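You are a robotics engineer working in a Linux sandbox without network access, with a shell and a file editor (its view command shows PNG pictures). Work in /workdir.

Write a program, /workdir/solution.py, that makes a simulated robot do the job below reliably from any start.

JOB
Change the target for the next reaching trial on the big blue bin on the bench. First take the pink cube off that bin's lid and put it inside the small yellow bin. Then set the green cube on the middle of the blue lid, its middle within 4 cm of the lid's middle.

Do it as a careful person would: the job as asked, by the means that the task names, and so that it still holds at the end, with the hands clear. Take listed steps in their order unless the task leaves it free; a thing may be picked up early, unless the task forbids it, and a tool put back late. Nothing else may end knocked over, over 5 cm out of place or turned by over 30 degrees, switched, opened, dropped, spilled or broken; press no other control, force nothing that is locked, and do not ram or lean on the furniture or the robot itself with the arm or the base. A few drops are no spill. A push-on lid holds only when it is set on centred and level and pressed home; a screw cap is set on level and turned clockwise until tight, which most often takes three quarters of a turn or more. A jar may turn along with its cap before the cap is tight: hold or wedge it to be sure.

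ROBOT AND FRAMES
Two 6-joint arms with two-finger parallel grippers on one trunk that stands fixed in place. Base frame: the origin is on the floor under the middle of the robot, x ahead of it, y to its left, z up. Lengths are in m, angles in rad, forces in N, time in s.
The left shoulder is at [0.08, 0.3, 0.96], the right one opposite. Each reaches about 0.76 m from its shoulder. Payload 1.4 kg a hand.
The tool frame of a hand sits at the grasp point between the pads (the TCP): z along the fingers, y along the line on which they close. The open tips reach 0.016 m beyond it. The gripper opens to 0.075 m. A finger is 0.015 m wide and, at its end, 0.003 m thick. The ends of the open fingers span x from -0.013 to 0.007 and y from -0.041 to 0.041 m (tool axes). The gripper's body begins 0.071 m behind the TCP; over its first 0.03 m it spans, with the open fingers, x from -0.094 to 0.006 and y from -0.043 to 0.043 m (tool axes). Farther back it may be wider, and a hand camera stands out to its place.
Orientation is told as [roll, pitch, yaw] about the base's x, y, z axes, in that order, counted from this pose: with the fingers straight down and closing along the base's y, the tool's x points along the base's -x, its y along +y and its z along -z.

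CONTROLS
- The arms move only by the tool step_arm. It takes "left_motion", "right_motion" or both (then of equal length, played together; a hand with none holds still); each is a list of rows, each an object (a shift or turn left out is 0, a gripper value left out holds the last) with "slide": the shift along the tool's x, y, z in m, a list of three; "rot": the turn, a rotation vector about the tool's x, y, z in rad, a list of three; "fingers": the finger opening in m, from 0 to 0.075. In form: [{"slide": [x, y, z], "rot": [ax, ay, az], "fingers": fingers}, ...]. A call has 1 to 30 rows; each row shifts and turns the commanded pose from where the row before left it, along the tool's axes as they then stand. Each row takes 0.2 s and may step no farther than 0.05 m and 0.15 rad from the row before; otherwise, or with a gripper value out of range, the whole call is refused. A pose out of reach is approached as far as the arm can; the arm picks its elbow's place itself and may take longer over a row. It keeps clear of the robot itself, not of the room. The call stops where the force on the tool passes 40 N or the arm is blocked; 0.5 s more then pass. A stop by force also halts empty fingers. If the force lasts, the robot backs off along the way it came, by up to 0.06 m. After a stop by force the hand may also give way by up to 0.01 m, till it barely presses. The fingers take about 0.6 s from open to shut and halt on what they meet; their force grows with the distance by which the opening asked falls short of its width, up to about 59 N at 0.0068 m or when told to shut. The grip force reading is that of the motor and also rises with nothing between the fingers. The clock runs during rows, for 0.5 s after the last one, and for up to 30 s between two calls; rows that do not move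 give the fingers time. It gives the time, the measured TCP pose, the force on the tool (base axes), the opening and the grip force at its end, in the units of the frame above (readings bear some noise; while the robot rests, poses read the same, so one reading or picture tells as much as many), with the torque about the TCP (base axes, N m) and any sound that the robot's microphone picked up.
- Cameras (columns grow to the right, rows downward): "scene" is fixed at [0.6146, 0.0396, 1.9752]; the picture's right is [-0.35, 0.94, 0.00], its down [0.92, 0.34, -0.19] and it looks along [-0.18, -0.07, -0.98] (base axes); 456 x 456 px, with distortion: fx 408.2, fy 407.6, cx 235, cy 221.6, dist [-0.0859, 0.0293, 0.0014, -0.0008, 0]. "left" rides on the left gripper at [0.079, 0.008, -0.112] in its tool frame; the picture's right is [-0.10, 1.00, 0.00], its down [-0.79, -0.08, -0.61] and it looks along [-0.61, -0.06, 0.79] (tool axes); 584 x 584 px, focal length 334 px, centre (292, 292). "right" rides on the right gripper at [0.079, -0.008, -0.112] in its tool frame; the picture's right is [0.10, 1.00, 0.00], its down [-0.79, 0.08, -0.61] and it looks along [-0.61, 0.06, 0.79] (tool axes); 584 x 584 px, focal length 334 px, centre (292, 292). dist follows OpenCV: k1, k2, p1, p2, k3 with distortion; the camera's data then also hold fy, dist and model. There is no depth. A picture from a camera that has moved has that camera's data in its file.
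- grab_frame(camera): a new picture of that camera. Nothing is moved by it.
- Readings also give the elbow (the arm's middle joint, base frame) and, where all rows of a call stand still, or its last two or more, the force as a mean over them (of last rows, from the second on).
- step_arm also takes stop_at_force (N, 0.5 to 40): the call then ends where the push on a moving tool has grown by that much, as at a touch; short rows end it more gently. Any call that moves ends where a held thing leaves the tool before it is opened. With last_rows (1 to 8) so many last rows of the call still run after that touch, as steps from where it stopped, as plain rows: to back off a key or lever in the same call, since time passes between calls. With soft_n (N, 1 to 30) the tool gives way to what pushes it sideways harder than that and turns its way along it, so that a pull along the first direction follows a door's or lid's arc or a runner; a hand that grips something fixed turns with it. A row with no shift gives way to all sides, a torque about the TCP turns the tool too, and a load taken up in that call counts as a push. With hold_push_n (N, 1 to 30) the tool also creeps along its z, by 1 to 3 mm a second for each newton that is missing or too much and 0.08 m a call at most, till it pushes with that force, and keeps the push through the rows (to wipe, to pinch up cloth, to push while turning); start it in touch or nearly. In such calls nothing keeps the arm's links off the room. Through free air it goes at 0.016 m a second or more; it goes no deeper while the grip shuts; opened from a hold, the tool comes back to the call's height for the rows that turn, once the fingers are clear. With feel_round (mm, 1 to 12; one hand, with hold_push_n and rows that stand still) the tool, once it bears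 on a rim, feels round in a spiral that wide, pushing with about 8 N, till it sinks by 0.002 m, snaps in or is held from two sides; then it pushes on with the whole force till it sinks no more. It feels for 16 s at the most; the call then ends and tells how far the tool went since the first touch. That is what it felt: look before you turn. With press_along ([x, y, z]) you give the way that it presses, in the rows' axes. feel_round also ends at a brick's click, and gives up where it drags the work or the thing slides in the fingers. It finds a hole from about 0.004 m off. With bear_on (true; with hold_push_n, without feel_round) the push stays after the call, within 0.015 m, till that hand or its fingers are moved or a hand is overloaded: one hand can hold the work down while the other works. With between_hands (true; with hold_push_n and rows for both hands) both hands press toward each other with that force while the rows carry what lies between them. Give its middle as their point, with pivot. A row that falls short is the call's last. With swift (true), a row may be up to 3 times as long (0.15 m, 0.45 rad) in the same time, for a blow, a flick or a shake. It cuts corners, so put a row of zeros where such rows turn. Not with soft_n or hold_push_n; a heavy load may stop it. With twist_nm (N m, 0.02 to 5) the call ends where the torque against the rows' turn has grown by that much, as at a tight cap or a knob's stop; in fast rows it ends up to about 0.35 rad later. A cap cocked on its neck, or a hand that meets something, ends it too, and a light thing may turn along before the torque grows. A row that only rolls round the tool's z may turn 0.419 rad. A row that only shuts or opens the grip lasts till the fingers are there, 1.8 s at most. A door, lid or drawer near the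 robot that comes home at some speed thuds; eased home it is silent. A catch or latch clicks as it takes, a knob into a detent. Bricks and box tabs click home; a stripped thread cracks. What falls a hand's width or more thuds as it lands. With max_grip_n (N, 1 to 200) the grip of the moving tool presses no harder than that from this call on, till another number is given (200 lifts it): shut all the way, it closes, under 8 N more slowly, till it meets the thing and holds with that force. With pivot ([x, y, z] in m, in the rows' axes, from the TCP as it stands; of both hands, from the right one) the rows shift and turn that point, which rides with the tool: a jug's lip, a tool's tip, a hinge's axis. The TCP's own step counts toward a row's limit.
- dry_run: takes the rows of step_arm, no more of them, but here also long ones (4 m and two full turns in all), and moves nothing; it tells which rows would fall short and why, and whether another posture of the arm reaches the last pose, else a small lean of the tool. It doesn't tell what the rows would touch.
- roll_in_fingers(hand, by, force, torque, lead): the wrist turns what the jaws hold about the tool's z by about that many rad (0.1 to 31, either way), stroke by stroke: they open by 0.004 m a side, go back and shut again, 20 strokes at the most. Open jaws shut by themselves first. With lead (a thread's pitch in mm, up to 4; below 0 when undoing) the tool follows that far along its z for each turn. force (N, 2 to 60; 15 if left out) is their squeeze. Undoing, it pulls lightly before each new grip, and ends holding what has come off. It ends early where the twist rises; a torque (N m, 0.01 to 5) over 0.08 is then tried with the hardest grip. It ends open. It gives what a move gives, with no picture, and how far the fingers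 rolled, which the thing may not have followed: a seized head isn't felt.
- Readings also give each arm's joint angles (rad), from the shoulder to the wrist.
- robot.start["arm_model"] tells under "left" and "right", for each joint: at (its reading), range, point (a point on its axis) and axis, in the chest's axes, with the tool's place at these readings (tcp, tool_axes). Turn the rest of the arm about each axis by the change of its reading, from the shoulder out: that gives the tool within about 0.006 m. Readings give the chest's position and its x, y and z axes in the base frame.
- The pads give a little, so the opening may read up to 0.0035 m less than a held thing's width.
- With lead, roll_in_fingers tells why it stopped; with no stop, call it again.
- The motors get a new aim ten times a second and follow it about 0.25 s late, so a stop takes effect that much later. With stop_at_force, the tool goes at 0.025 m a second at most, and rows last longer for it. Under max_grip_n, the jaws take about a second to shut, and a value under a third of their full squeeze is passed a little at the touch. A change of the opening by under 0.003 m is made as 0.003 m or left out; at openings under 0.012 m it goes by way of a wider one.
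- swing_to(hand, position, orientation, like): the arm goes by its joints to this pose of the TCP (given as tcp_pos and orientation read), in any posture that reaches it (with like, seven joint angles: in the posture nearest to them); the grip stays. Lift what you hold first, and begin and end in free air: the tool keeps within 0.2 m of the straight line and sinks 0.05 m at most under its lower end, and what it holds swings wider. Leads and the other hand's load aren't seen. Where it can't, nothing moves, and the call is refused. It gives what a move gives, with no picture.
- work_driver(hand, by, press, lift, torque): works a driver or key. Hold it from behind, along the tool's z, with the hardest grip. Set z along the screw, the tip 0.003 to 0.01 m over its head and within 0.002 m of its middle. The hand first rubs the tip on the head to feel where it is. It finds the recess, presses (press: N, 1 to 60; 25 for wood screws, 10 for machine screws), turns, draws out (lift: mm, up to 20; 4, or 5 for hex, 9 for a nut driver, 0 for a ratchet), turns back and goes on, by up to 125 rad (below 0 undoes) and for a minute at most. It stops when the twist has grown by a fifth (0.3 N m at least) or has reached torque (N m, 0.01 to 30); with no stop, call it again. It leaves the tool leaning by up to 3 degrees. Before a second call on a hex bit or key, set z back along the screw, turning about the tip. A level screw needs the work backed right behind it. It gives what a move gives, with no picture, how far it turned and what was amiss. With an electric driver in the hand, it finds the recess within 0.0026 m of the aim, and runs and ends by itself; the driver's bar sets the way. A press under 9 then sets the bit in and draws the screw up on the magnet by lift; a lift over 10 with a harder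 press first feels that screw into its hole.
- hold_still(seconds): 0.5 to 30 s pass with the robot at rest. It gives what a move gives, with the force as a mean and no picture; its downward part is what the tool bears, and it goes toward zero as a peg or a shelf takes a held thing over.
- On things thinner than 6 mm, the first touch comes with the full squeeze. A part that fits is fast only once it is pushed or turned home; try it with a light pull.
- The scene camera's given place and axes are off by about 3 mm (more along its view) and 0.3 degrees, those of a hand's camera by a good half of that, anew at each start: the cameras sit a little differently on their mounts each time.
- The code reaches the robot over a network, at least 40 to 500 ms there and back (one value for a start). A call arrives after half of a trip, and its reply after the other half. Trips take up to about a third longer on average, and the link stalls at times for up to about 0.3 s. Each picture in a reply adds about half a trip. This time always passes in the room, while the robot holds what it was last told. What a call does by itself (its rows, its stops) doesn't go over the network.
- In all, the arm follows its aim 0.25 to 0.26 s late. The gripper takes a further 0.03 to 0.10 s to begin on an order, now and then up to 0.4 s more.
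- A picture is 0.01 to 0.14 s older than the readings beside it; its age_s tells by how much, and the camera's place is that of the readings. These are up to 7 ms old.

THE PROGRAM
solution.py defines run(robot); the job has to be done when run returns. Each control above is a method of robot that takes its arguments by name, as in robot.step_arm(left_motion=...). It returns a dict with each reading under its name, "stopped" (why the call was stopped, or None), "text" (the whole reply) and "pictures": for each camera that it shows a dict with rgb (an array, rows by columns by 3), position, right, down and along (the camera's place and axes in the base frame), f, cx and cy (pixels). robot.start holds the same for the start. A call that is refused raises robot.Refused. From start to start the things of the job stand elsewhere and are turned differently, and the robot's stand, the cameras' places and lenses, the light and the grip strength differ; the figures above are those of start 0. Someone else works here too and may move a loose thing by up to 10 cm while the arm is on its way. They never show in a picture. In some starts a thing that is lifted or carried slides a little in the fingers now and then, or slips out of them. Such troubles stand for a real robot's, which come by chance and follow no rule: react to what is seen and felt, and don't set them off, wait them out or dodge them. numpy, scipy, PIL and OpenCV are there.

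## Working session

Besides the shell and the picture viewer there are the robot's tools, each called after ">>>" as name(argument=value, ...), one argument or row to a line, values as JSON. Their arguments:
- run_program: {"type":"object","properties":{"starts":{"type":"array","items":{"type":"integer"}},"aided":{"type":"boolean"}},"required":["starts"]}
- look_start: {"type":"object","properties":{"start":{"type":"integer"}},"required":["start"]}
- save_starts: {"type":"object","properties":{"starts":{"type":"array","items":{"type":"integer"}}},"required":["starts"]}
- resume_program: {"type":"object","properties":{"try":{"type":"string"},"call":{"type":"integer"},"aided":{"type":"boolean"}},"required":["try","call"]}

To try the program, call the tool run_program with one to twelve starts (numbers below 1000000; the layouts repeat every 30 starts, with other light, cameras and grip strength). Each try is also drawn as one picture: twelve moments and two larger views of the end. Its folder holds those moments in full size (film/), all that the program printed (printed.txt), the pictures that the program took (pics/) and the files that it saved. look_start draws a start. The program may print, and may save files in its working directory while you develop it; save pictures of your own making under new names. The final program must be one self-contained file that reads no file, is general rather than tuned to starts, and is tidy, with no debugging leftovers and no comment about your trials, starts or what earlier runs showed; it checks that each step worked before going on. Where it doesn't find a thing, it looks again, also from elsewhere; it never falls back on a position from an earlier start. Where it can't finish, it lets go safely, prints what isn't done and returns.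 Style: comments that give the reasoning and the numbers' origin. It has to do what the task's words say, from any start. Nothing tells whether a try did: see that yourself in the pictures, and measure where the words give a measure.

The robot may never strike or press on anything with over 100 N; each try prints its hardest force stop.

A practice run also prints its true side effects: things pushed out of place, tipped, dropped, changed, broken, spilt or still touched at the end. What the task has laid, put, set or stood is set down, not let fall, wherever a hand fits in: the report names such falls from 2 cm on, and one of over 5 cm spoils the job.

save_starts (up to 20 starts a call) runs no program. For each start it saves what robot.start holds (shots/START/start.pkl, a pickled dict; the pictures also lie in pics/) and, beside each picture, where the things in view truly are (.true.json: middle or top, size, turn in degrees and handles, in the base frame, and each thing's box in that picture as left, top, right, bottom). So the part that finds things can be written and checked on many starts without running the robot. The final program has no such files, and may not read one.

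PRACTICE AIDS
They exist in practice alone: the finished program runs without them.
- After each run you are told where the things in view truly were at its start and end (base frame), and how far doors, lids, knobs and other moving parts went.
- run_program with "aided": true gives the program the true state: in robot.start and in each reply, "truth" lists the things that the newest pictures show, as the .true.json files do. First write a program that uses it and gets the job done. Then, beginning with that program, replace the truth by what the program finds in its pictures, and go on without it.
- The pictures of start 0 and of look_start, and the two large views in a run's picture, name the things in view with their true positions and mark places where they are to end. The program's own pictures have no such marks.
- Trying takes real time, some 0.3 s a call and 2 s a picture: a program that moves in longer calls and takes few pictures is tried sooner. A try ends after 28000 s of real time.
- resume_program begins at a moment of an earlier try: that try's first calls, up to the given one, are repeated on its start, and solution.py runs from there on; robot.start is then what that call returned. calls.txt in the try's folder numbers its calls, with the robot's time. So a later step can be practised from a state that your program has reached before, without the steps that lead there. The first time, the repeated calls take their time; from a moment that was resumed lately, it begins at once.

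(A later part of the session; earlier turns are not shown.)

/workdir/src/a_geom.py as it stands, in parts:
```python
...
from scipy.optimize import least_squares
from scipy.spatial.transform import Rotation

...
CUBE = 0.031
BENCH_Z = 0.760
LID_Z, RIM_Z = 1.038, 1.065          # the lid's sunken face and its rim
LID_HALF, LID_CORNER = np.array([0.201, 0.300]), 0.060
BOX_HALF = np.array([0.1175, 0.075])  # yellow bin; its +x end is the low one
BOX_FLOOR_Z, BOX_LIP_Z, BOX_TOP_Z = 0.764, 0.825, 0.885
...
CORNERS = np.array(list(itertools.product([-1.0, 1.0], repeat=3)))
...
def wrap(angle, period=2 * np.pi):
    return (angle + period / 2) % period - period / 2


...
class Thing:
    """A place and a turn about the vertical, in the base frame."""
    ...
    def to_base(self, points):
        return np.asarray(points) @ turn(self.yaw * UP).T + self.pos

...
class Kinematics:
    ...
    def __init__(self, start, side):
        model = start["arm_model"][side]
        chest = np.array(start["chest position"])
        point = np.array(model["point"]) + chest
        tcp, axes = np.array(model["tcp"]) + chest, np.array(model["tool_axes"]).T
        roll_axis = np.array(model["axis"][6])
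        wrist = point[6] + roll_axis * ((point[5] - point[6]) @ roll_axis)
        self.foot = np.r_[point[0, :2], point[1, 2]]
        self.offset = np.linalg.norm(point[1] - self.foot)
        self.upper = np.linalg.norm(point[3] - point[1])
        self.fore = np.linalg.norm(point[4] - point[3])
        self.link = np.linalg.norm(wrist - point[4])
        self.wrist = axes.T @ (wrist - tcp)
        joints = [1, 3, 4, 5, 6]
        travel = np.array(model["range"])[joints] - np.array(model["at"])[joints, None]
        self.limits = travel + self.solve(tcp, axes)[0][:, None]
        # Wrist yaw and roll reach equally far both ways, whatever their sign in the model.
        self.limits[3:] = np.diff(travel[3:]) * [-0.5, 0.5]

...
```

View /tmp/a.png

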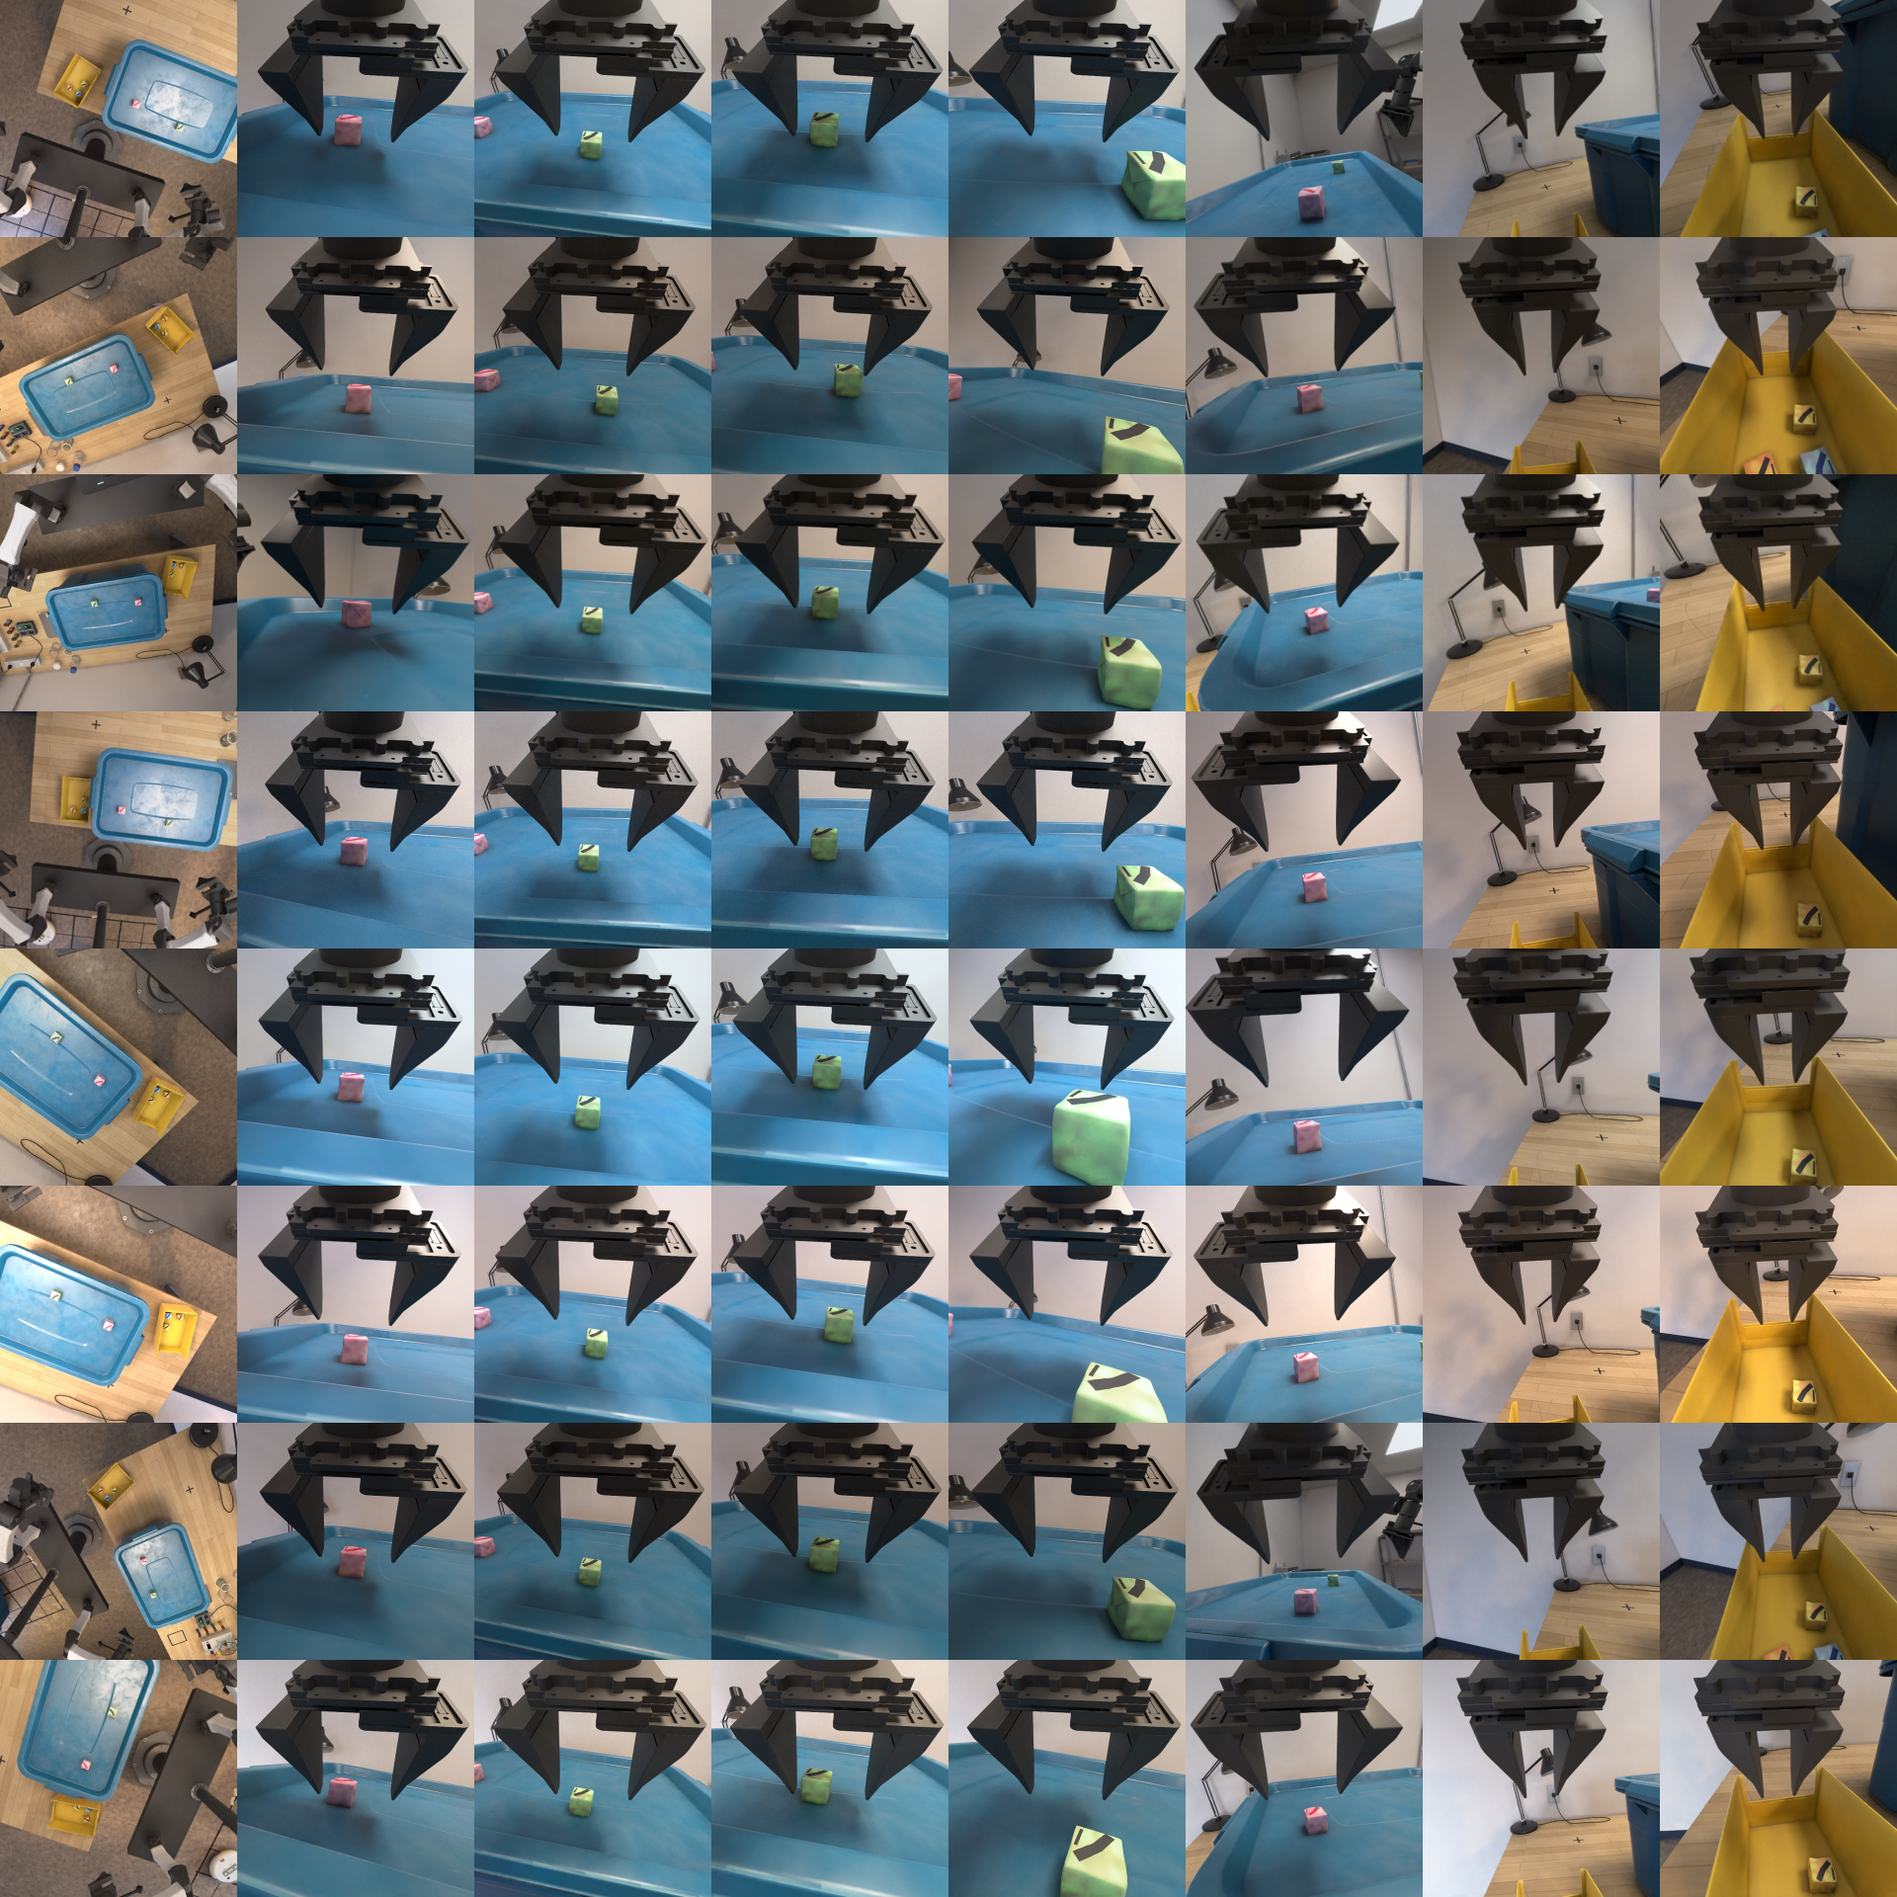

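```bash
cd /workdir && cat > src/b_see.py <<'E'


# ---------------------------------------------------------------- pictures

def lid_ring(inset, z):
    """Points round the lid's outline, close enough together to be cut off at a camera's plane."""
    core, radius = LID_HALF - LID_CORNER, LID_CORNER - inset
    corners = []
    for quarter, sign in enumerate([(1, 1), (-1, 1), (-1, -1), (1, -1)]):
        angle = np.linspace(0, np.pi / 2, 7) + quarter * np.pi / 2
        corners.append(core * sign + radius * np.c_[np.cos(angle), np.sin(angle)])
    ring = np.vstack([np.vstack([a, np.linspace(a[-1], b[0], 12)])
                      for a, b in zip(corners, corners[1:] + corners[:1])])
    return np.c_[ring, np.full(len(ring), z)]


def block(low, high):
    return np.where(CORNERS > 0, high, low)


def blue_bin_parts():
    """Convex pieces that together give the outline: lid, latches, tapering tub."""
    return [np.vstack([lid_ring(0.006, RIM_Z), lid_ring(0, RIM_Z - 0.008), lid_ring(0, 1.032)]),
            block([-0.07, -0.318, 1.035], [0.07, 0.318, 1.055]),
            np.vstack([lid_ring(0.02, 1.03), lid_ring(0.035, 0.9), lid_ring(0.05, BENCH_Z)])]


def yellow_bin_parts():
    """Convex pieces: the tub up to the lip, the back wall and the two side walls."""
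    x, y = BOX_HALF
    heights = np.linspace(BENCH_Z, BOX_TOP_Z, 5)

    def piece(xs, ys, zs):
        points = np.array(list(itertools.product(xs, ys, zs)))
        # The walls lean in by 5 mm toward the foot.
        points[:, :2] *= 1 - 0.005 / BOX_HALF * ((BOX_TOP_Z - points[:, 2:]) / (BOX_TOP_Z - BENCH_Z))
        return points
    along = np.linspace(-x, x, 12)
    return [piece(along, [-y, y], [BENCH_Z, BOX_LIP_Z]), piece([-x, -x + 0.004], [-y, y], heights),
            piece(along, [-y, -y + 0.004], heights), piece(along, [y - 0.004, y], heights)]


BLUE_BIN, YELLOW_BIN = blue_bin_parts(), yellow_bin_parts()
# The cubes' edges are rounded by about 3 mm.
CUBE_POINTS = np.vstack([CORNERS * (CUBE / 2 - 0.002 * (1 - axis)) for axis in np.eye(3)])


class View:
    """One picture with its camera; `axes` holds right, down and along as columns."""

    def __init__(self, picture):
        self.rgb = cv2.GaussianBlur(np.asarray(picture["rgb"], np.float32), (0, 0), 0.7)
        self.pos = np.array(picture["position"], float)
        axes = np.array([picture["right"], picture["down"], picture["along"]], float).T
        self.axes = Rotation.from_matrix(axes).as_matrix()
        self.focal = np.array([picture["f"], picture.get("fy", picture["f"])], float)
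        self.centre = np.array([picture["cx"], picture["cy"]], float) - 0.5
        self.dist = np.array(picture.get("dist", np.zeros(5)), float)
        self.hidden = np.zeros(self.rgb.shape[:2], np.uint8)

    def project(self, points):
        """Pixels of those points that lie in front of the camera."""
        p = (np.atleast_2d(points) - self.pos) @ self.axes
        p = p[p[:, 2] > 0.015]
        xy = p[:, :2] / p[:, 2:]
        k1, k2, p1, p2, k3 = self.dist
        x, y = np.clip(xy.T, -1, 1)  # the lens formula holds only inside the picture
        r2 = x * x + y * y
        bent = np.c_[2 * p1 * x * y + p2 * (r2 + 2 * x * x), p1 * (r2 + 2 * y * y) + 2 * p2 * x * y]
        return (xy * (1 + r2 * (k1 + r2 * (k2 + r2 * k3)))[:, None] + bent) * self.focal + self.centre

    def flat(self, pixels):
        """Pixels as directions (x/z, y/z), free of the lens's distortion."""
        xy = (np.atleast_2d(pixels) - self.centre) / self.focal
        return cv2.undistortPoints(xy[:, None].astype(np.float64), np.eye(3), self.dist)[:, 0]

    def on_level(self, pixels, z):
        xy = self.flat(pixels)
        rays = np.c_[xy, np.ones(len(xy))] @ self.axes.T
        return self.pos + rays * ((z - self.pos[2]) / rays[:, 2:])

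    def cover(self, parts, grow=0):
        """Mask of what these convex pieces cover, grown by so many pixels."""
        mask = np.zeros(self.rgb.shape[:2], np.uint8)
        for part in parts:
            pixels = self.project(part)
            if len(pixels) > 2:
                cv2.fillConvexPoly(mask, cv2.convexHull(np.round(pixels).astype(np.int32)), 1)
        return dilate(mask, grow)

    def contrast(self, a, b):
        """Colour channel a against channel b, nearly free of brightness."""
        a, b = self.rgb[..., "rgb".index(a)], self.rgb[..., "rgb".index(b)]
        return (a - b) / (a + b + 12)

    def outline(self, mask, most=250):
        """Directions along the mask's outer border, but not where it is cut off or hidden."""
        contours = cv2.findContours(mask, cv2.RETR_EXTERNAL, cv2.CHAIN_APPROX_NONE)[0]
        pixels = np.vstack([c[:, 0] for c in contours] + [np.zeros((0, 2), int)])
        inside = ((pixels > 2) & (pixels < np.array(mask.shape[::-1]) - 3)).all(1)
        pixels = pixels[inside & (self.hidden[pixels[:, 1], pixels[:, 0]] == 0)]
        pixels = pixels[::len(pixels) // most + 1]
        return self.flat(pixels) if len(pixels) else np.zeros((0, 2))


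def dilate(mask, pixels):
    size = 2 * int(pixels) + 1
    return cv2.dilate(mask, cv2.getStructuringElement(cv2.MORPH_ELLIPSE, (size, size)))


def blobs(mask, least):
    """The connected parts of a mask that have at least so many pixels, largest first."""
    count, labels, stats, _ = cv2.connectedComponentsWithStats(mask.astype(np.uint8))
    area = stats[:, cv2.CC_STAT_AREA]
    return [(labels == i).astype(np.uint8) for i in sorted(range(1, count), key=lambda i: -area[i])
            if area[i] >= least]


def pixels_of(mask):
    return np.argwhere(mask)[:, ::-1]


def filled(mask):
    hull = np.zeros_like(mask)
    return cv2.fillConvexPoly(hull, cv2.convexHull(pixels_of(mask).astype(np.int32)), 1)


def outline_error(directions, parts, pos, axes):
    """How far (rad) each direction lies outside the outline of the pieces, for a camera at pos."""
    error = np.full(len(directions), 1.0)
    for part in parts:
        p = (part - pos) @ axes
        p = p[p[:, 2] > 0.015]
        if len(p) < 3:
            continue
        xy = p[:, :2] / p[:, 2:]
        hull = xy[cv2.convexHull(xy.astype(np.float32), returnPoints=False)[:, 0]]
        edge = np.roll(hull, -1, 0) - hull
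        normal = np.c_[edge[:, 1], -edge[:, 0]] / (np.hypot(*edge.T)[:, None] + 1e-12)
        error = np.minimum(error, (directions @ normal.T - (hull * normal).sum(1)).max(1))
    return error


def robust_fit(errors, guess, spread, scales=(20, 6, 2)):
    """Fit outline errors (px) round a guess; `spread` is how far each unknown may be expected off.

    Stray border points lose their say as the scale shrinks. Neighbouring points err alike, so
    each counts a third. Returns the unknowns and the share of points within 2.5 px.
    """
    x = np.zeros(len(guess))
    for scale in scales:
        def residuals(x):
            e = errors(guess + x * spread) / scale
            return np.r_[np.sign(e) * np.sqrt(np.log1p(e * e)) * 0.66, x]
        x = least_squares(residuals, x, diff_step=None, max_nfev=30, ftol=1e-4, xtol=1e-4).x
    best = guess + x * spread
    return best, float(np.mean(np.abs(errors(best)) < 2.5))


def split_halfway(score, blob):
    """Redraw a blob at the level halfway between its own score and its surroundings'."""
    ring = dilate(blob, 9) > dilate(blob, 4)
    level = (np.median(score[blob > 0]) + np.median(score[ring])) / 2
    return ((score > level) & (dilate(blob, 6) > 0)).astype(np.uint8)


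def blue_mask(view):
    # The lid scores about 0.4, the bluest wall 0.15; a blue-grey floor is not blue over green.
    score = view.contrast("b", "r")
    mask = (score > 0.16) & (view.contrast("g", "r") > 0.11)
    return cv2.morphologyEx(mask.astype(np.uint8), cv2.MORPH_OPEN, np.ones((2, 2), np.uint8))


def yellow_blob(view, where):
    """The largest yellow patch. Yellow has far less blue in it than the wooden bench."""
    score = view.contrast("g", "b")
    allowed = (where > 0) & (view.contrast("r", "g") > -0.03)
    if allowed.sum() < 100:
        return None
    level = max(0.26, 0.75 * np.percentile(score[allowed], 99))
    found = blobs((score > level) & allowed, 300)
    if not found:
        return None
    half = split_halfway(score, found[0])
    level = score[half > 0].min()
    return max(blobs((score >= level) & allowed, 100), key=lambda b: (b & found[0]).sum())


def fit_thing(view, mask, parts, z, half_size):
    """Place and turn of a thing of known shape from its mask in the fixed camera."""
    directions = view.outline(mask)
    if len(directions) < 40:
        return None, 0.0
    seen = view.on_level(pixels_of(mask)[::5], z)[:, :2].astype(np.float32)
    middle, _, angle = cv2.minAreaRect(seen)

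    def errors(x):
        thing = Thing(np.r_[x[:2], 0], x[2])
        pieces = [thing.to_base(part) for part in parts]
        return outline_error(directions, pieces, view.pos, view.axes) * view.focal[0] + 0.5
    fits = [robust_fit(errors, np.r_[middle, np.radians(angle) + quarter * np.pi / 2],
                       np.r_[half_size, half_size, 0.5]) for quarter in range(4)]
    best, share = min(fits, key=lambda fit: np.log1p(errors(fit[0])**2).sum())
    return Thing(np.r_[best[:2], 0], wrap(best[2])), share


def find_lid(view):
    for blob in blobs(blue_mask(view), 2000):
        # Another blue bin may stand on the floor behind the robot.
        if view.on_level(pixels_of(blob).mean(0), RIM_Z)[0, 0] > 0.3:
            lid, share = fit_thing(view, blob, BLUE_BIN, RIM_Z, 0.2)
            if share > 0.5:
                return lid
    return None


def find_box(view, lid):
    bench = view.cover([block([0.25, -1.0, BENCH_Z], [1.0, 1.0, BOX_TOP_Z])])
    view.hidden |= view.cover([lid.to_base(part) for part in BLUE_BIN], 3)
    blob = yellow_blob(view, bench)
    if blob is None:
        return None
    box, share = fit_thing(view, blob, YELLOW_BIN, BOX_LIP_Z, 0.1)
    return box if share > 0.6 else None
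E
cat > lib.py <<'E'
import pickle,json,glob,time,sys
exec(open('/workdir/src/a_geom.py').read()+open('/workdir/src/b_see.py').read())
from PIL import Image
def load(s,c='scene'):
    d=pickle.load(open(f'/workdir/shots/{s}/start.pkl','rb'));t=json.load(open(f'/workdir/shots/{s}/pics/000_{c}.true.json'))['things']
    return d,t
def truth(t):
    cu=[x for x in t if x['name']=='cube'];pn=[x for x in t if x['name']=='rover bin lid panel'][0]['top'];b=[x for x in t if x['name']=='cube bin'][0]
    return Thing(np.array([pn[0],pn[1]-.008,0]),0),Thing(np.r_[b['centre'][:2],0],np.radians(b['yaw']-90)),[Thing(np.array(c['centre'])-[0,0,.0005],np.radians(c['yaw'])) for c in cu]
def mont(ims,n,f='/tmp/a.png'):
    ims=[np.clip(i,0,255).astype(np.uint8) for i in ims]
    while len(ims)%n: ims.append(np.zeros_like(ims[0]))
    Image.fromarray(np.vstack([np.hstack(ims[i:i+n]) for i in range(0,len(ims),n)])).save(f)
def draw(im,mask,col):
    cv2.drawContours(im,cv2.findContours(mask,cv2.RETR_EXTERNAL,cv2.CHAIN_APPROX_NONE)[0],-1,col,1)
np.set_printoptions(precision=1,suppress=True,linewidth=200)
E
cat > t8.py <<'E'
from lib import *
E=[];t0=time.time()
for s in range(90):
    d,t=load(s);L,B,C=truth(t);v=View(d['pictures']['scene'])
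    for side in('left','right'):
        p=np.array(d[side+'_tcp_pos']);v.hidden|=v.cover([block(p+[-.12,-.06,0],p+[.13,.06,.3])],2)
    l=find_lid(v);b=find_box(v,l or L)
    e=np.r_[(l.pos-L.pos)[:2]*1e3,np.degrees(wrap(l.yaw,np.pi))] if l else np.full(3,np.nan)
    f=np.r_[(b.pos-B.pos)[:2]*1e3,np.degrees(wrap(b.yaw-B.yaw))] if b else np.full(3,np.nan)
    E.append(np.r_[e,f])
    if not(np.abs(e).max()<10 and np.abs(f[:2]).max()<13 and abs(f[2])<4): print(s,e,f)
print(np.nanmedian(E,0),np.nanmedian(np.abs(E),0)*1.48,time.time()-t0)
E
python3 t8.py
```

```text
2 [nan nan nan] [-1.3 -4.4  1.5]
4 [nan nan nan] [-5.3 -0.4 -0.9]
5 [nan nan nan] [ 4.6 -0.5  0.9]
6 [nan nan nan] [ 4.  -0.6 -1.6]
7 [nan nan nan] [3.6 5.  1.9]
8 [nan nan nan] [ 1.8 -5.2  1.3]
9 [nan nan nan] [1.2 4.9 0.4]
10 [nan nan nan] [nan nan nan]
12 [nan nan nan] [-3.8 -1.   0.1]
14 [-17.9 -13.2   0.1] [-15.2  -7.9   0.4]
17 [nan nan nan] [ 5.4  4.  -0.2]
18 [nan nan nan] [ 3.7 -0.4  0.2]
20 [ -0.2 -12.9   0.9] [-2.1 -9.2  0.4]
21 [nan nan nan] [5.8 1.3 0.4]
26 [nan nan nan] [-1.5 -1.   0.4]
27 [nan nan nan] [ 4.1 -2.6  2.4]
34 [nan nan nan] [-3.  -1.5 -1.5]
37 [nan nan nan] [-3.1 -1.2  0.8]
38 [nan nan nan] [-7.8 -2.5 -0.9]
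39 [nan nan nan] [6.  1.9 0.6]
41 [nan nan nan] [-13.2  -3.1   0.6]
42 [nan nan nan] [ 2.1 -2.5  0.3]
43 [nan nan nan] [-6.6  2.1 -2.4]
48 [nan nan nan] [13.   6.3  0.3]
49 [nan nan nan] [ 7.4 -1.6 -0.4]
52 [ 9.3 -1.8  0.3] [nan nan nan]
53 [  3.2 -11.   -0.2] [  9.6 -12.3   1.3]
54 [nan nan nan] [-7.   4.4 -0.3]
56 [nan nan nan] [ 0.1 -3.6  1. ]
57 [nan nan nan] [11.   2.7 -0.2]
58 [nan nan nan] [ 0.1 -6.1  0.2]
63 [nan nan nan] [ 3.  -2.1  0. ]
69 [10.1 -3.   1.8] [0.3 2.8 0.6]
70 [nan nan nan] [ 2.4 -5.4  0.7]
71 [  3.5 -11.2  -0. ] [  8.1 -11.8   2. ]
72 [nan nan nan] [-4.7  6.4  1.3]
75 [nan nan nan] [-4.2  3.9 -0.2]
76 [nan nan nan] [ -2.6  -2.3 179.4]
84 [nan nan nan] [-1.7  2.9 -0.8]
86 [nan nan nan] [ 6.  -6.6  0.5]
89 [nan nan nan] [  1.2 -10.1   1.1]
[ 1.  -2.1  0.1  1.9 -0.6  0.5] [4.7 6.  0.4 6.1 4.4 1.2] 28.17219567298889
```

```bash
cd /workdir && cat > t9.py <<'E'
from lib import *
ims=[]
for s in (2,4,5,7,10,26,52,76):
    d,t=load(s);L,B,C=truth(t);v=View(d['pictures']['scene'])
    im=d['pictures']['scene']['rgb'].copy()
    for b in blobs(blue_mask(v),100): draw(im,b,(255,0,0))
    draw(im,v.cover([L.to_base(p) for p in BLUE_BIN]),(0,255,0))
    y=yellow_blob(v,v.cover([block([0.25, -1.0, BENCH_Z], [1.0, 1.0, BOX_TOP_Z])]))
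    if y is not None: draw(im,y,(255,0,255))
    ims.append(im)
mont(ims,4)
E
python3 t9.py
```

```text
(no output)
```

View /tmp/a.png

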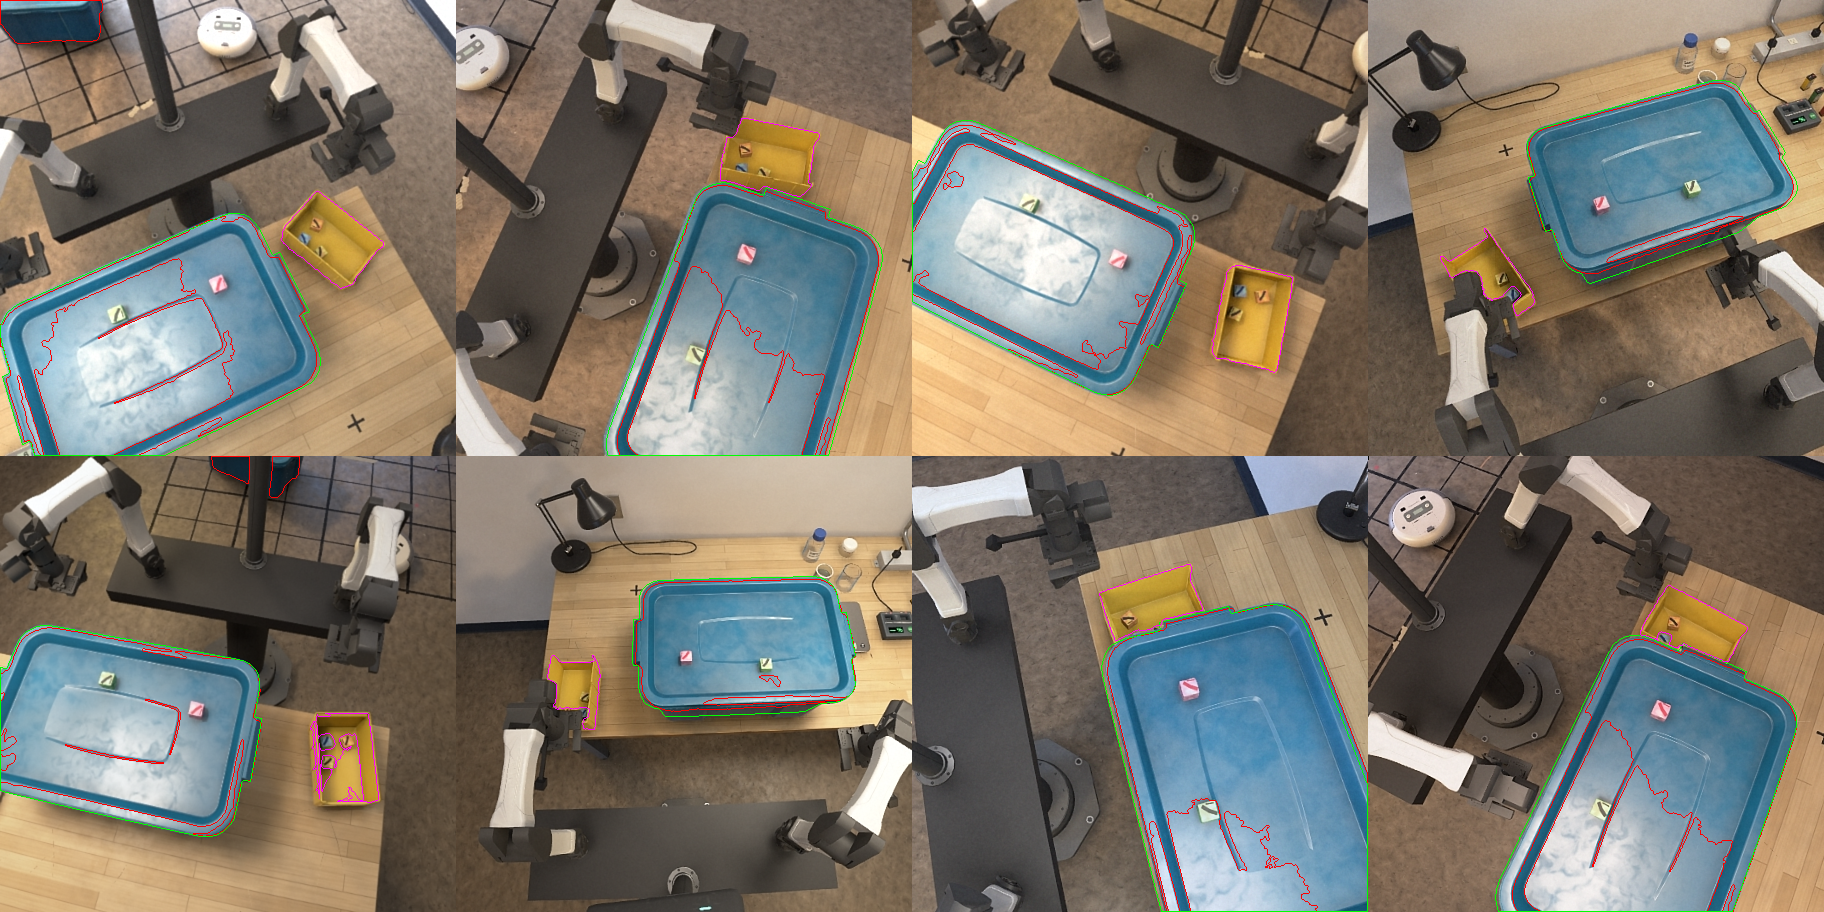

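```bash
cd /workdir && python3 - <<'E'
s=open('src/b_see.py').read()
a=s.index('def split_halfway')
s=s[:a]+'''def blue_mask(view, least):
    """The lid's blue scores about 0.4, its rim in glare 0.1, a bluish wall up to 0.15."""
    mask = (view.contrast("b", "r") > least) & (view.contrast("g", "r") > 0.65 * least)
    return cv2.morphologyEx(mask.astype(np.uint8), cv2.MORPH_OPEN, np.ones((3, 3), np.uint8))


def yellow_blob(view, where):
    """The largest yellow patch. Yellow has far less blue in it than the wooden bench."""
    score = view.contrast("g", "b")
    allowed = (where > 0) & (view.contrast("r", "g") > -0.03)
    if allowed.sum() < 300:
        return None
    found = blobs(allowed & (score > max(0.25, 0.7 * np.percentile(score[allowed], 99))), 300)
    if not found:
        return None
    # The border is drawn a little nearer to the bench's score than to the bin's.
    ring = allowed & (dilate(filled(found[0]), 15) > dilate(filled(found[0]), 5))
    around = np.percentile(score[ring], 70) if ring.any() else 0.15
    level = 0.55 * around + 0.45 * np.median(score[found[0] > 0])
    return max(blobs(allowed & (score > level), 100) or found, key=lambda b: (b & found[0]).sum())


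def outer_outline(view, mask):
    """The outline without the bays that glare, or things lying in front, cut into a mask."""
    core = cv2.erode(filled(mask), np.ones((13, 13), np.uint8), borderValue=0)
    return view.outline(mask, core)


def fit_thing(view, mask, directions, parts, z):
    """Place and turn of a thing of known shape in the fixed camera, or None if it doesn't fit."""
    if len(directions) < 40:
        return None
    seen = view.on_level(pixels_of(mask)[::5], z)[:, :2].astype(np.float32)
    middle, _, angle = cv2.minAreaRect(seen)

    def errors(x):
        pieces = [Thing(np.r_[x[:2], 0], x[2]).to_base(part) for part in parts]
        return outline_error(directions, pieces, view.pos, view.axes) * view.focal[0] + 0.5
    fits = [robust_fit(errors, np.r_[middle, np.radians(angle) + quarter * np.pi / 2], np.r_[0.2, 0.2, 0.5])
            for quarter in range(4)]
    best = min(fits, key=lambda x: np.log1p(errors(x)**2).sum())
    return Thing(np.r_[best[:2], 0], wrap(best[2])) if agreement(errors(best)) > 0.55 else None


def find_lid(view):
    for seed in blobs(blue_mask(view, 0.16), 1500):
        # Another blue bin may stand on the floor behind the robot.
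        if view.on_level(pixels_of(seed).mean(0), RIM_Z)[0, 0] > 0.3:
            mask = blobs(blue_mask(view, 0.05) & dilate(filled(seed), 14), 1)[0]
            lid = fit_thing(view, mask, outer_outline(view, mask), BLUE_BIN, RIM_Z)
            if lid is not None:
                return lid
    return None


def find_box(view, lid):
    view.hidden |= view.cover([lid.to_base(part) for part in BLUE_BIN], 3)
    mask = yellow_blob(view, view.cover([block([0.25, -1.0, BENCH_Z], [1.0, 1.0, BOX_TOP_Z])]))
    return None if mask is None else fit_thing(view, mask, view.outline(mask), YELLOW_BIN, BOX_LIP_Z)


def cube_score(view, colour):
    """Positive on the cube's colour; negative on lid, bench, walls and the yellow bin."""
    if colour == "pink":
        return np.minimum(view.contrast("r", "g") - 0.03, view.contrast("r", "g") + 1.6 * view.contrast("b", "g") - 0.06)
    return np.minimum(view.contrast("g", "b") - 0.04, 2 * (view.contrast("g", "r") + 0.005))


def cube_mask(view, seed):
    """Grow a patch of the cube's colour to the whole cube, its pale top and stripe included.

    Each pixel near the patch goes to whichever is nearer in colour, the patch or the ring round it.
    """
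    hull = filled(seed)
    size = np.sqrt(hull.sum())
    near = dilate(hull, 3 + 0.35 * size) > 0
    ring = (dilate(hull, 6 + 0.45 * size) > 0) & ~near
    logs = np.log(view.rgb + 12)
    light = logs.mean(-1, keepdims=True)
    look = np.concatenate([logs - light, 0.2 * light], -1)

    def distance(samples):
        samples = samples[::len(samples) // 400 + 1]
        return cKDTree(samples).query(look[near], k=5)[0].mean(1)
    inner = cv2.erode(hull, np.ones((3, 3), np.uint8)) > 0
    mask = np.zeros_like(seed)
    mask[near] = distance(look[inner & (view.hidden == 0) | (seed > 0)]) < distance(look[ring])
    mask = cv2.morphologyEx(mask | seed, cv2.MORPH_OPEN, np.ones((5, 5), np.uint8))
    return filled(max(blobs(mask, 1) or [seed], key=lambda b: (b & seed).sum()))


def hand_parts(opening):
    """Convex pieces of the gripper in the tool frame, as they stand before its own camera."""
    y = opening / 2
    parts = [block([-0.094, -0.046, -0.16], [-0.005, 0.046, -0.071]),
             block([-0.02, -0.05, -0.078], [0.006, 0.05, -0.066])]
    for side in (-1, 1):
        parts.append(np.vstack([block([-0.010, y, 0.016], [0.004, y + 0.002, 0.016]),
                                block([-0.094, y, -0.071], [0.006, y + 0.022, -0.06])]) * [1, side, 1])
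    return parts
'''
s=s.replace('''    def outline(self, mask, most=250):
        """Directions along the mask's outer border, but not where it is cut off or hidden."""''','''    def outline(self, mask, skip=0):
        """Directions along the mask's outer border, but not where it is cut off or hidden."""''')
s=s.replace('''(self.hidden[pixels[:, 1], pixels[:, 0]] == 0)]
        pixels = pixels[::len(pixels) // most + 1]''','''((self.hidden | skip)[pixels[:, 1], pixels[:, 0]] == 0)]
        pixels = pixels[::len(pixels) // 200 + 1]''')
s=s.replace('''    each counts a third. Returns the unknowns and the share of points within 2.5 px.
''','''    each counts for less than one.
''').replace('''        x = least_squares(residuals, x, diff_step=None, max_nfev=30, ftol=1e-4, xtol=1e-4).x
    best = guess + x * spread
    return best, float(np.mean(np.abs(errors(best)) < 2.5))
''','''        x = least_squares(residuals, x, max_nfev=30, ftol=1e-3, xtol=1e-3).x
    return guess + x * spread


def agreement(errors):
    return float(np.mean(np.abs(errors) < 2.5)) if len(errors) else 0.0
''')
open('src/b_see.py','w').write(s)
s=open('src/a_geom.py').read().replace('from scipy.spatial.transform','from scipy.spatial import cKDTree\nfrom scipy.spatial.transform');open('src/a_geom.py','w').write(s)
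E
python3 t8.py
cat >> lib.py <<'E'
def pose(r,side):
    return np.array(r[side+'_tcp_pos']),Rotation.from_euler('xyz',r[side+'_orientation']).as_matrix()@np.diag([-1.,1,-1])
E
cat > t10.py <<'E'
from lib import *
ims=[]
for f in sorted(glob.glob('runs/007_*/log.pkl'))[2:5]:
    for e in pickle.load(open(f,'rb')):
        if (e['cam'],e['tag']) in[('right','pink_near'),('right','green_at'),('left','pink_far'),('left','box_at')]:
            v=View(e['pic']);p,R=pose(e['reading'],e['cam']);im=e['pic']['rgb'].copy()
            v.hidden=v.cover([q@R.T+p for q in hand_parts(e['reading'][e['cam']+'_opening'])],4)
            draw(im,v.hidden,(255,255,255))
            if 'box' in e['tag']:
                draw(im,yellow_blob(v,1-v.hidden),(255,0,0))
            else:
                draw(im,blue_mask(v,.16)&~v.hidden,(255,0,0))
                b=blobs(cube_score(v,e['tag'].split('_')[0])>0,100)
                draw(im,b[0],(0,0,0));draw(im,cube_mask(v,b[0]),(255,255,0))
            ims.append(cv2.resize(im[::-1,::-1],(480,480),interpolation=cv2.INTER_AREA))
mont(ims,4)
E
python3 t10.py
```

```text
14 [-15.   -8.6   0.2] [-15.2  -8.5   0.5]
40 [ 5.3 -7.2  0.2] [  -0.3   -8.9 -178.9]
47 [10.4 -4.2  0.7] [ 4.5 -4.9  0.3]
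49 [10.3 -1.9  0.1] [ 7.2 -1.1 -0.1]
52 [ 6.6  2.2 -0.1] [nan nan nan]
53 [ 5.3 -9.3 -0.1] [  9.  -13.2   1.9]
60 [15.4 -6.   0.1] [11.3 -5.5  0.9]
62 [11.6  1.6  0.2] [7.3 3.5 2.8]
75 [-4.8  1.5  0.2] [-12.2   3.9 180. ]
76 [ 2.8 -3.4  0.5] [ -1.9  -1.6 179.2]
82 [ 2.4 -3.   0.5] [  -4.8   -2.6 -178.3]
[ 1.3 -0.7  0.1  1.9 -0.5  0.5] [4.5 3.9 0.3 6.2 4.2 1.3] 24.782584190368652
```

View /tmp/a.png

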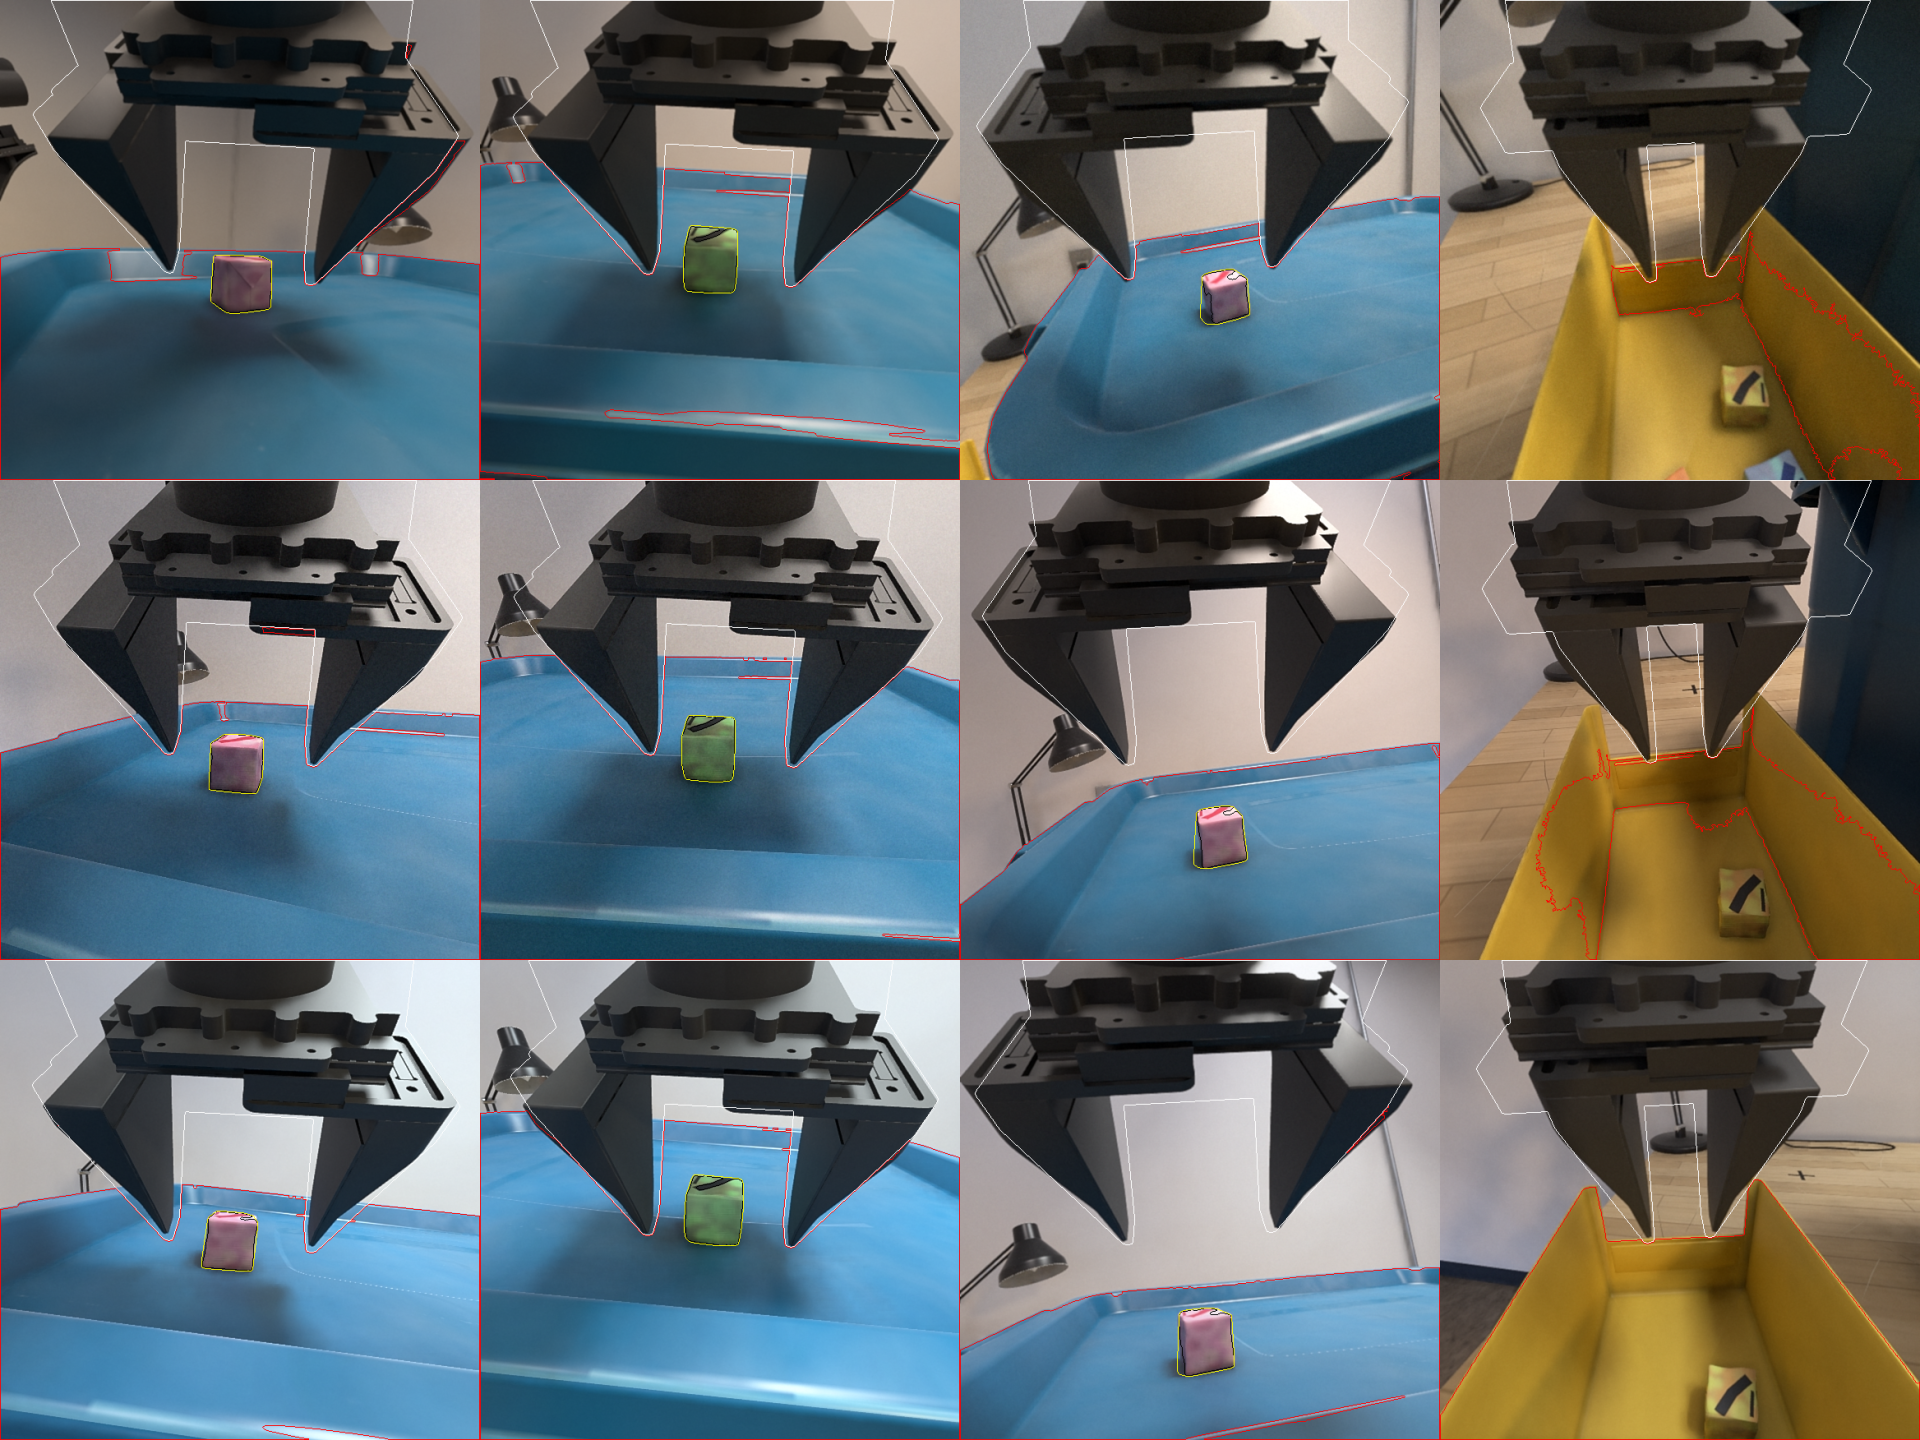

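```bash
cd /workdir && cat > t11.py <<'E'
from lib import *
np.set_printoptions(precision=4)
data={}
for side in('left','right'):
    ims=[]
    for s in range(90):
        d,t=load(s);ims.append(np.log(d['pictures'][side]['rgb'].max(-1)+8.).astype(np.float32))
    ims=np.array(ims)
    v=View(d['pictures'][side]);p,R=pose(d,side)
    cam=(R.T@(v.pos-p),R.T@v.axes);print(side,cam)
    # align on the lower finger region by gradient correlation
    def g(i): return np.hypot(*np.gradient(cv2.GaussianBlur(i,(0,0),1.2))).clip(0,.08).astype(np.float32)
    G=[g(i) for i in ims];ref=G[0];sh=np.zeros((90,2))
    for it in range(3):
        al=[]
        for k in range(90):
            r=cv2.matchTemplate(G[k][200:400,100:484],ref[225:375,125:459],cv2.TM_CCORR);y,x=np.unravel_index(r.argmax(),r.shape);sh[k]=x-25,y-25
        sh-=sh.mean(0)
        W=lambda a,k:cv2.warpAffine(a,np.float32([[1,0,-sh[k,0]],[0,1,-sh[k,1]]]),(584,584),borderMode=cv2.BORDER_REPLICATE)
        ref=np.median([W(G[k],k) for k in range(90)],0).astype(np.float32)
    print('shift sd',sh.std(0))
    m=np.percentile([W(ims[k]-np.median(ims[k]),k) for k in range(90)],75,axis=0)
    data[side]=(cam,m,ref)
pickle.dump(data,open('/tmp/fing.pkl','wb'))
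mont([np.repeat(cv2.resize((d[2][200:400,100:484]*3000),None,fx=2,fy=2)[...,None],3,-1) for d in data.values()],2)
E
python3 t11.py
```

```text
left (array([ 0.0797,  0.008 , -0.1125]), array([[-0.0966, -0.7872, -0.6091],
       [ 0.9953, -0.0764, -0.0592],
       [ 0.0001, -0.612 ,  0.7909]]))
shift sd [2.7243 3.1068]
right (array([ 0.0792, -0.0069, -0.1131]), array([[ 0.0975, -0.7866, -0.6098],
       [ 0.9952,  0.0775,  0.0591],
       [ 0.0007, -0.6126,  0.7904]]))
shift sd [2.6434 3.5748]
```

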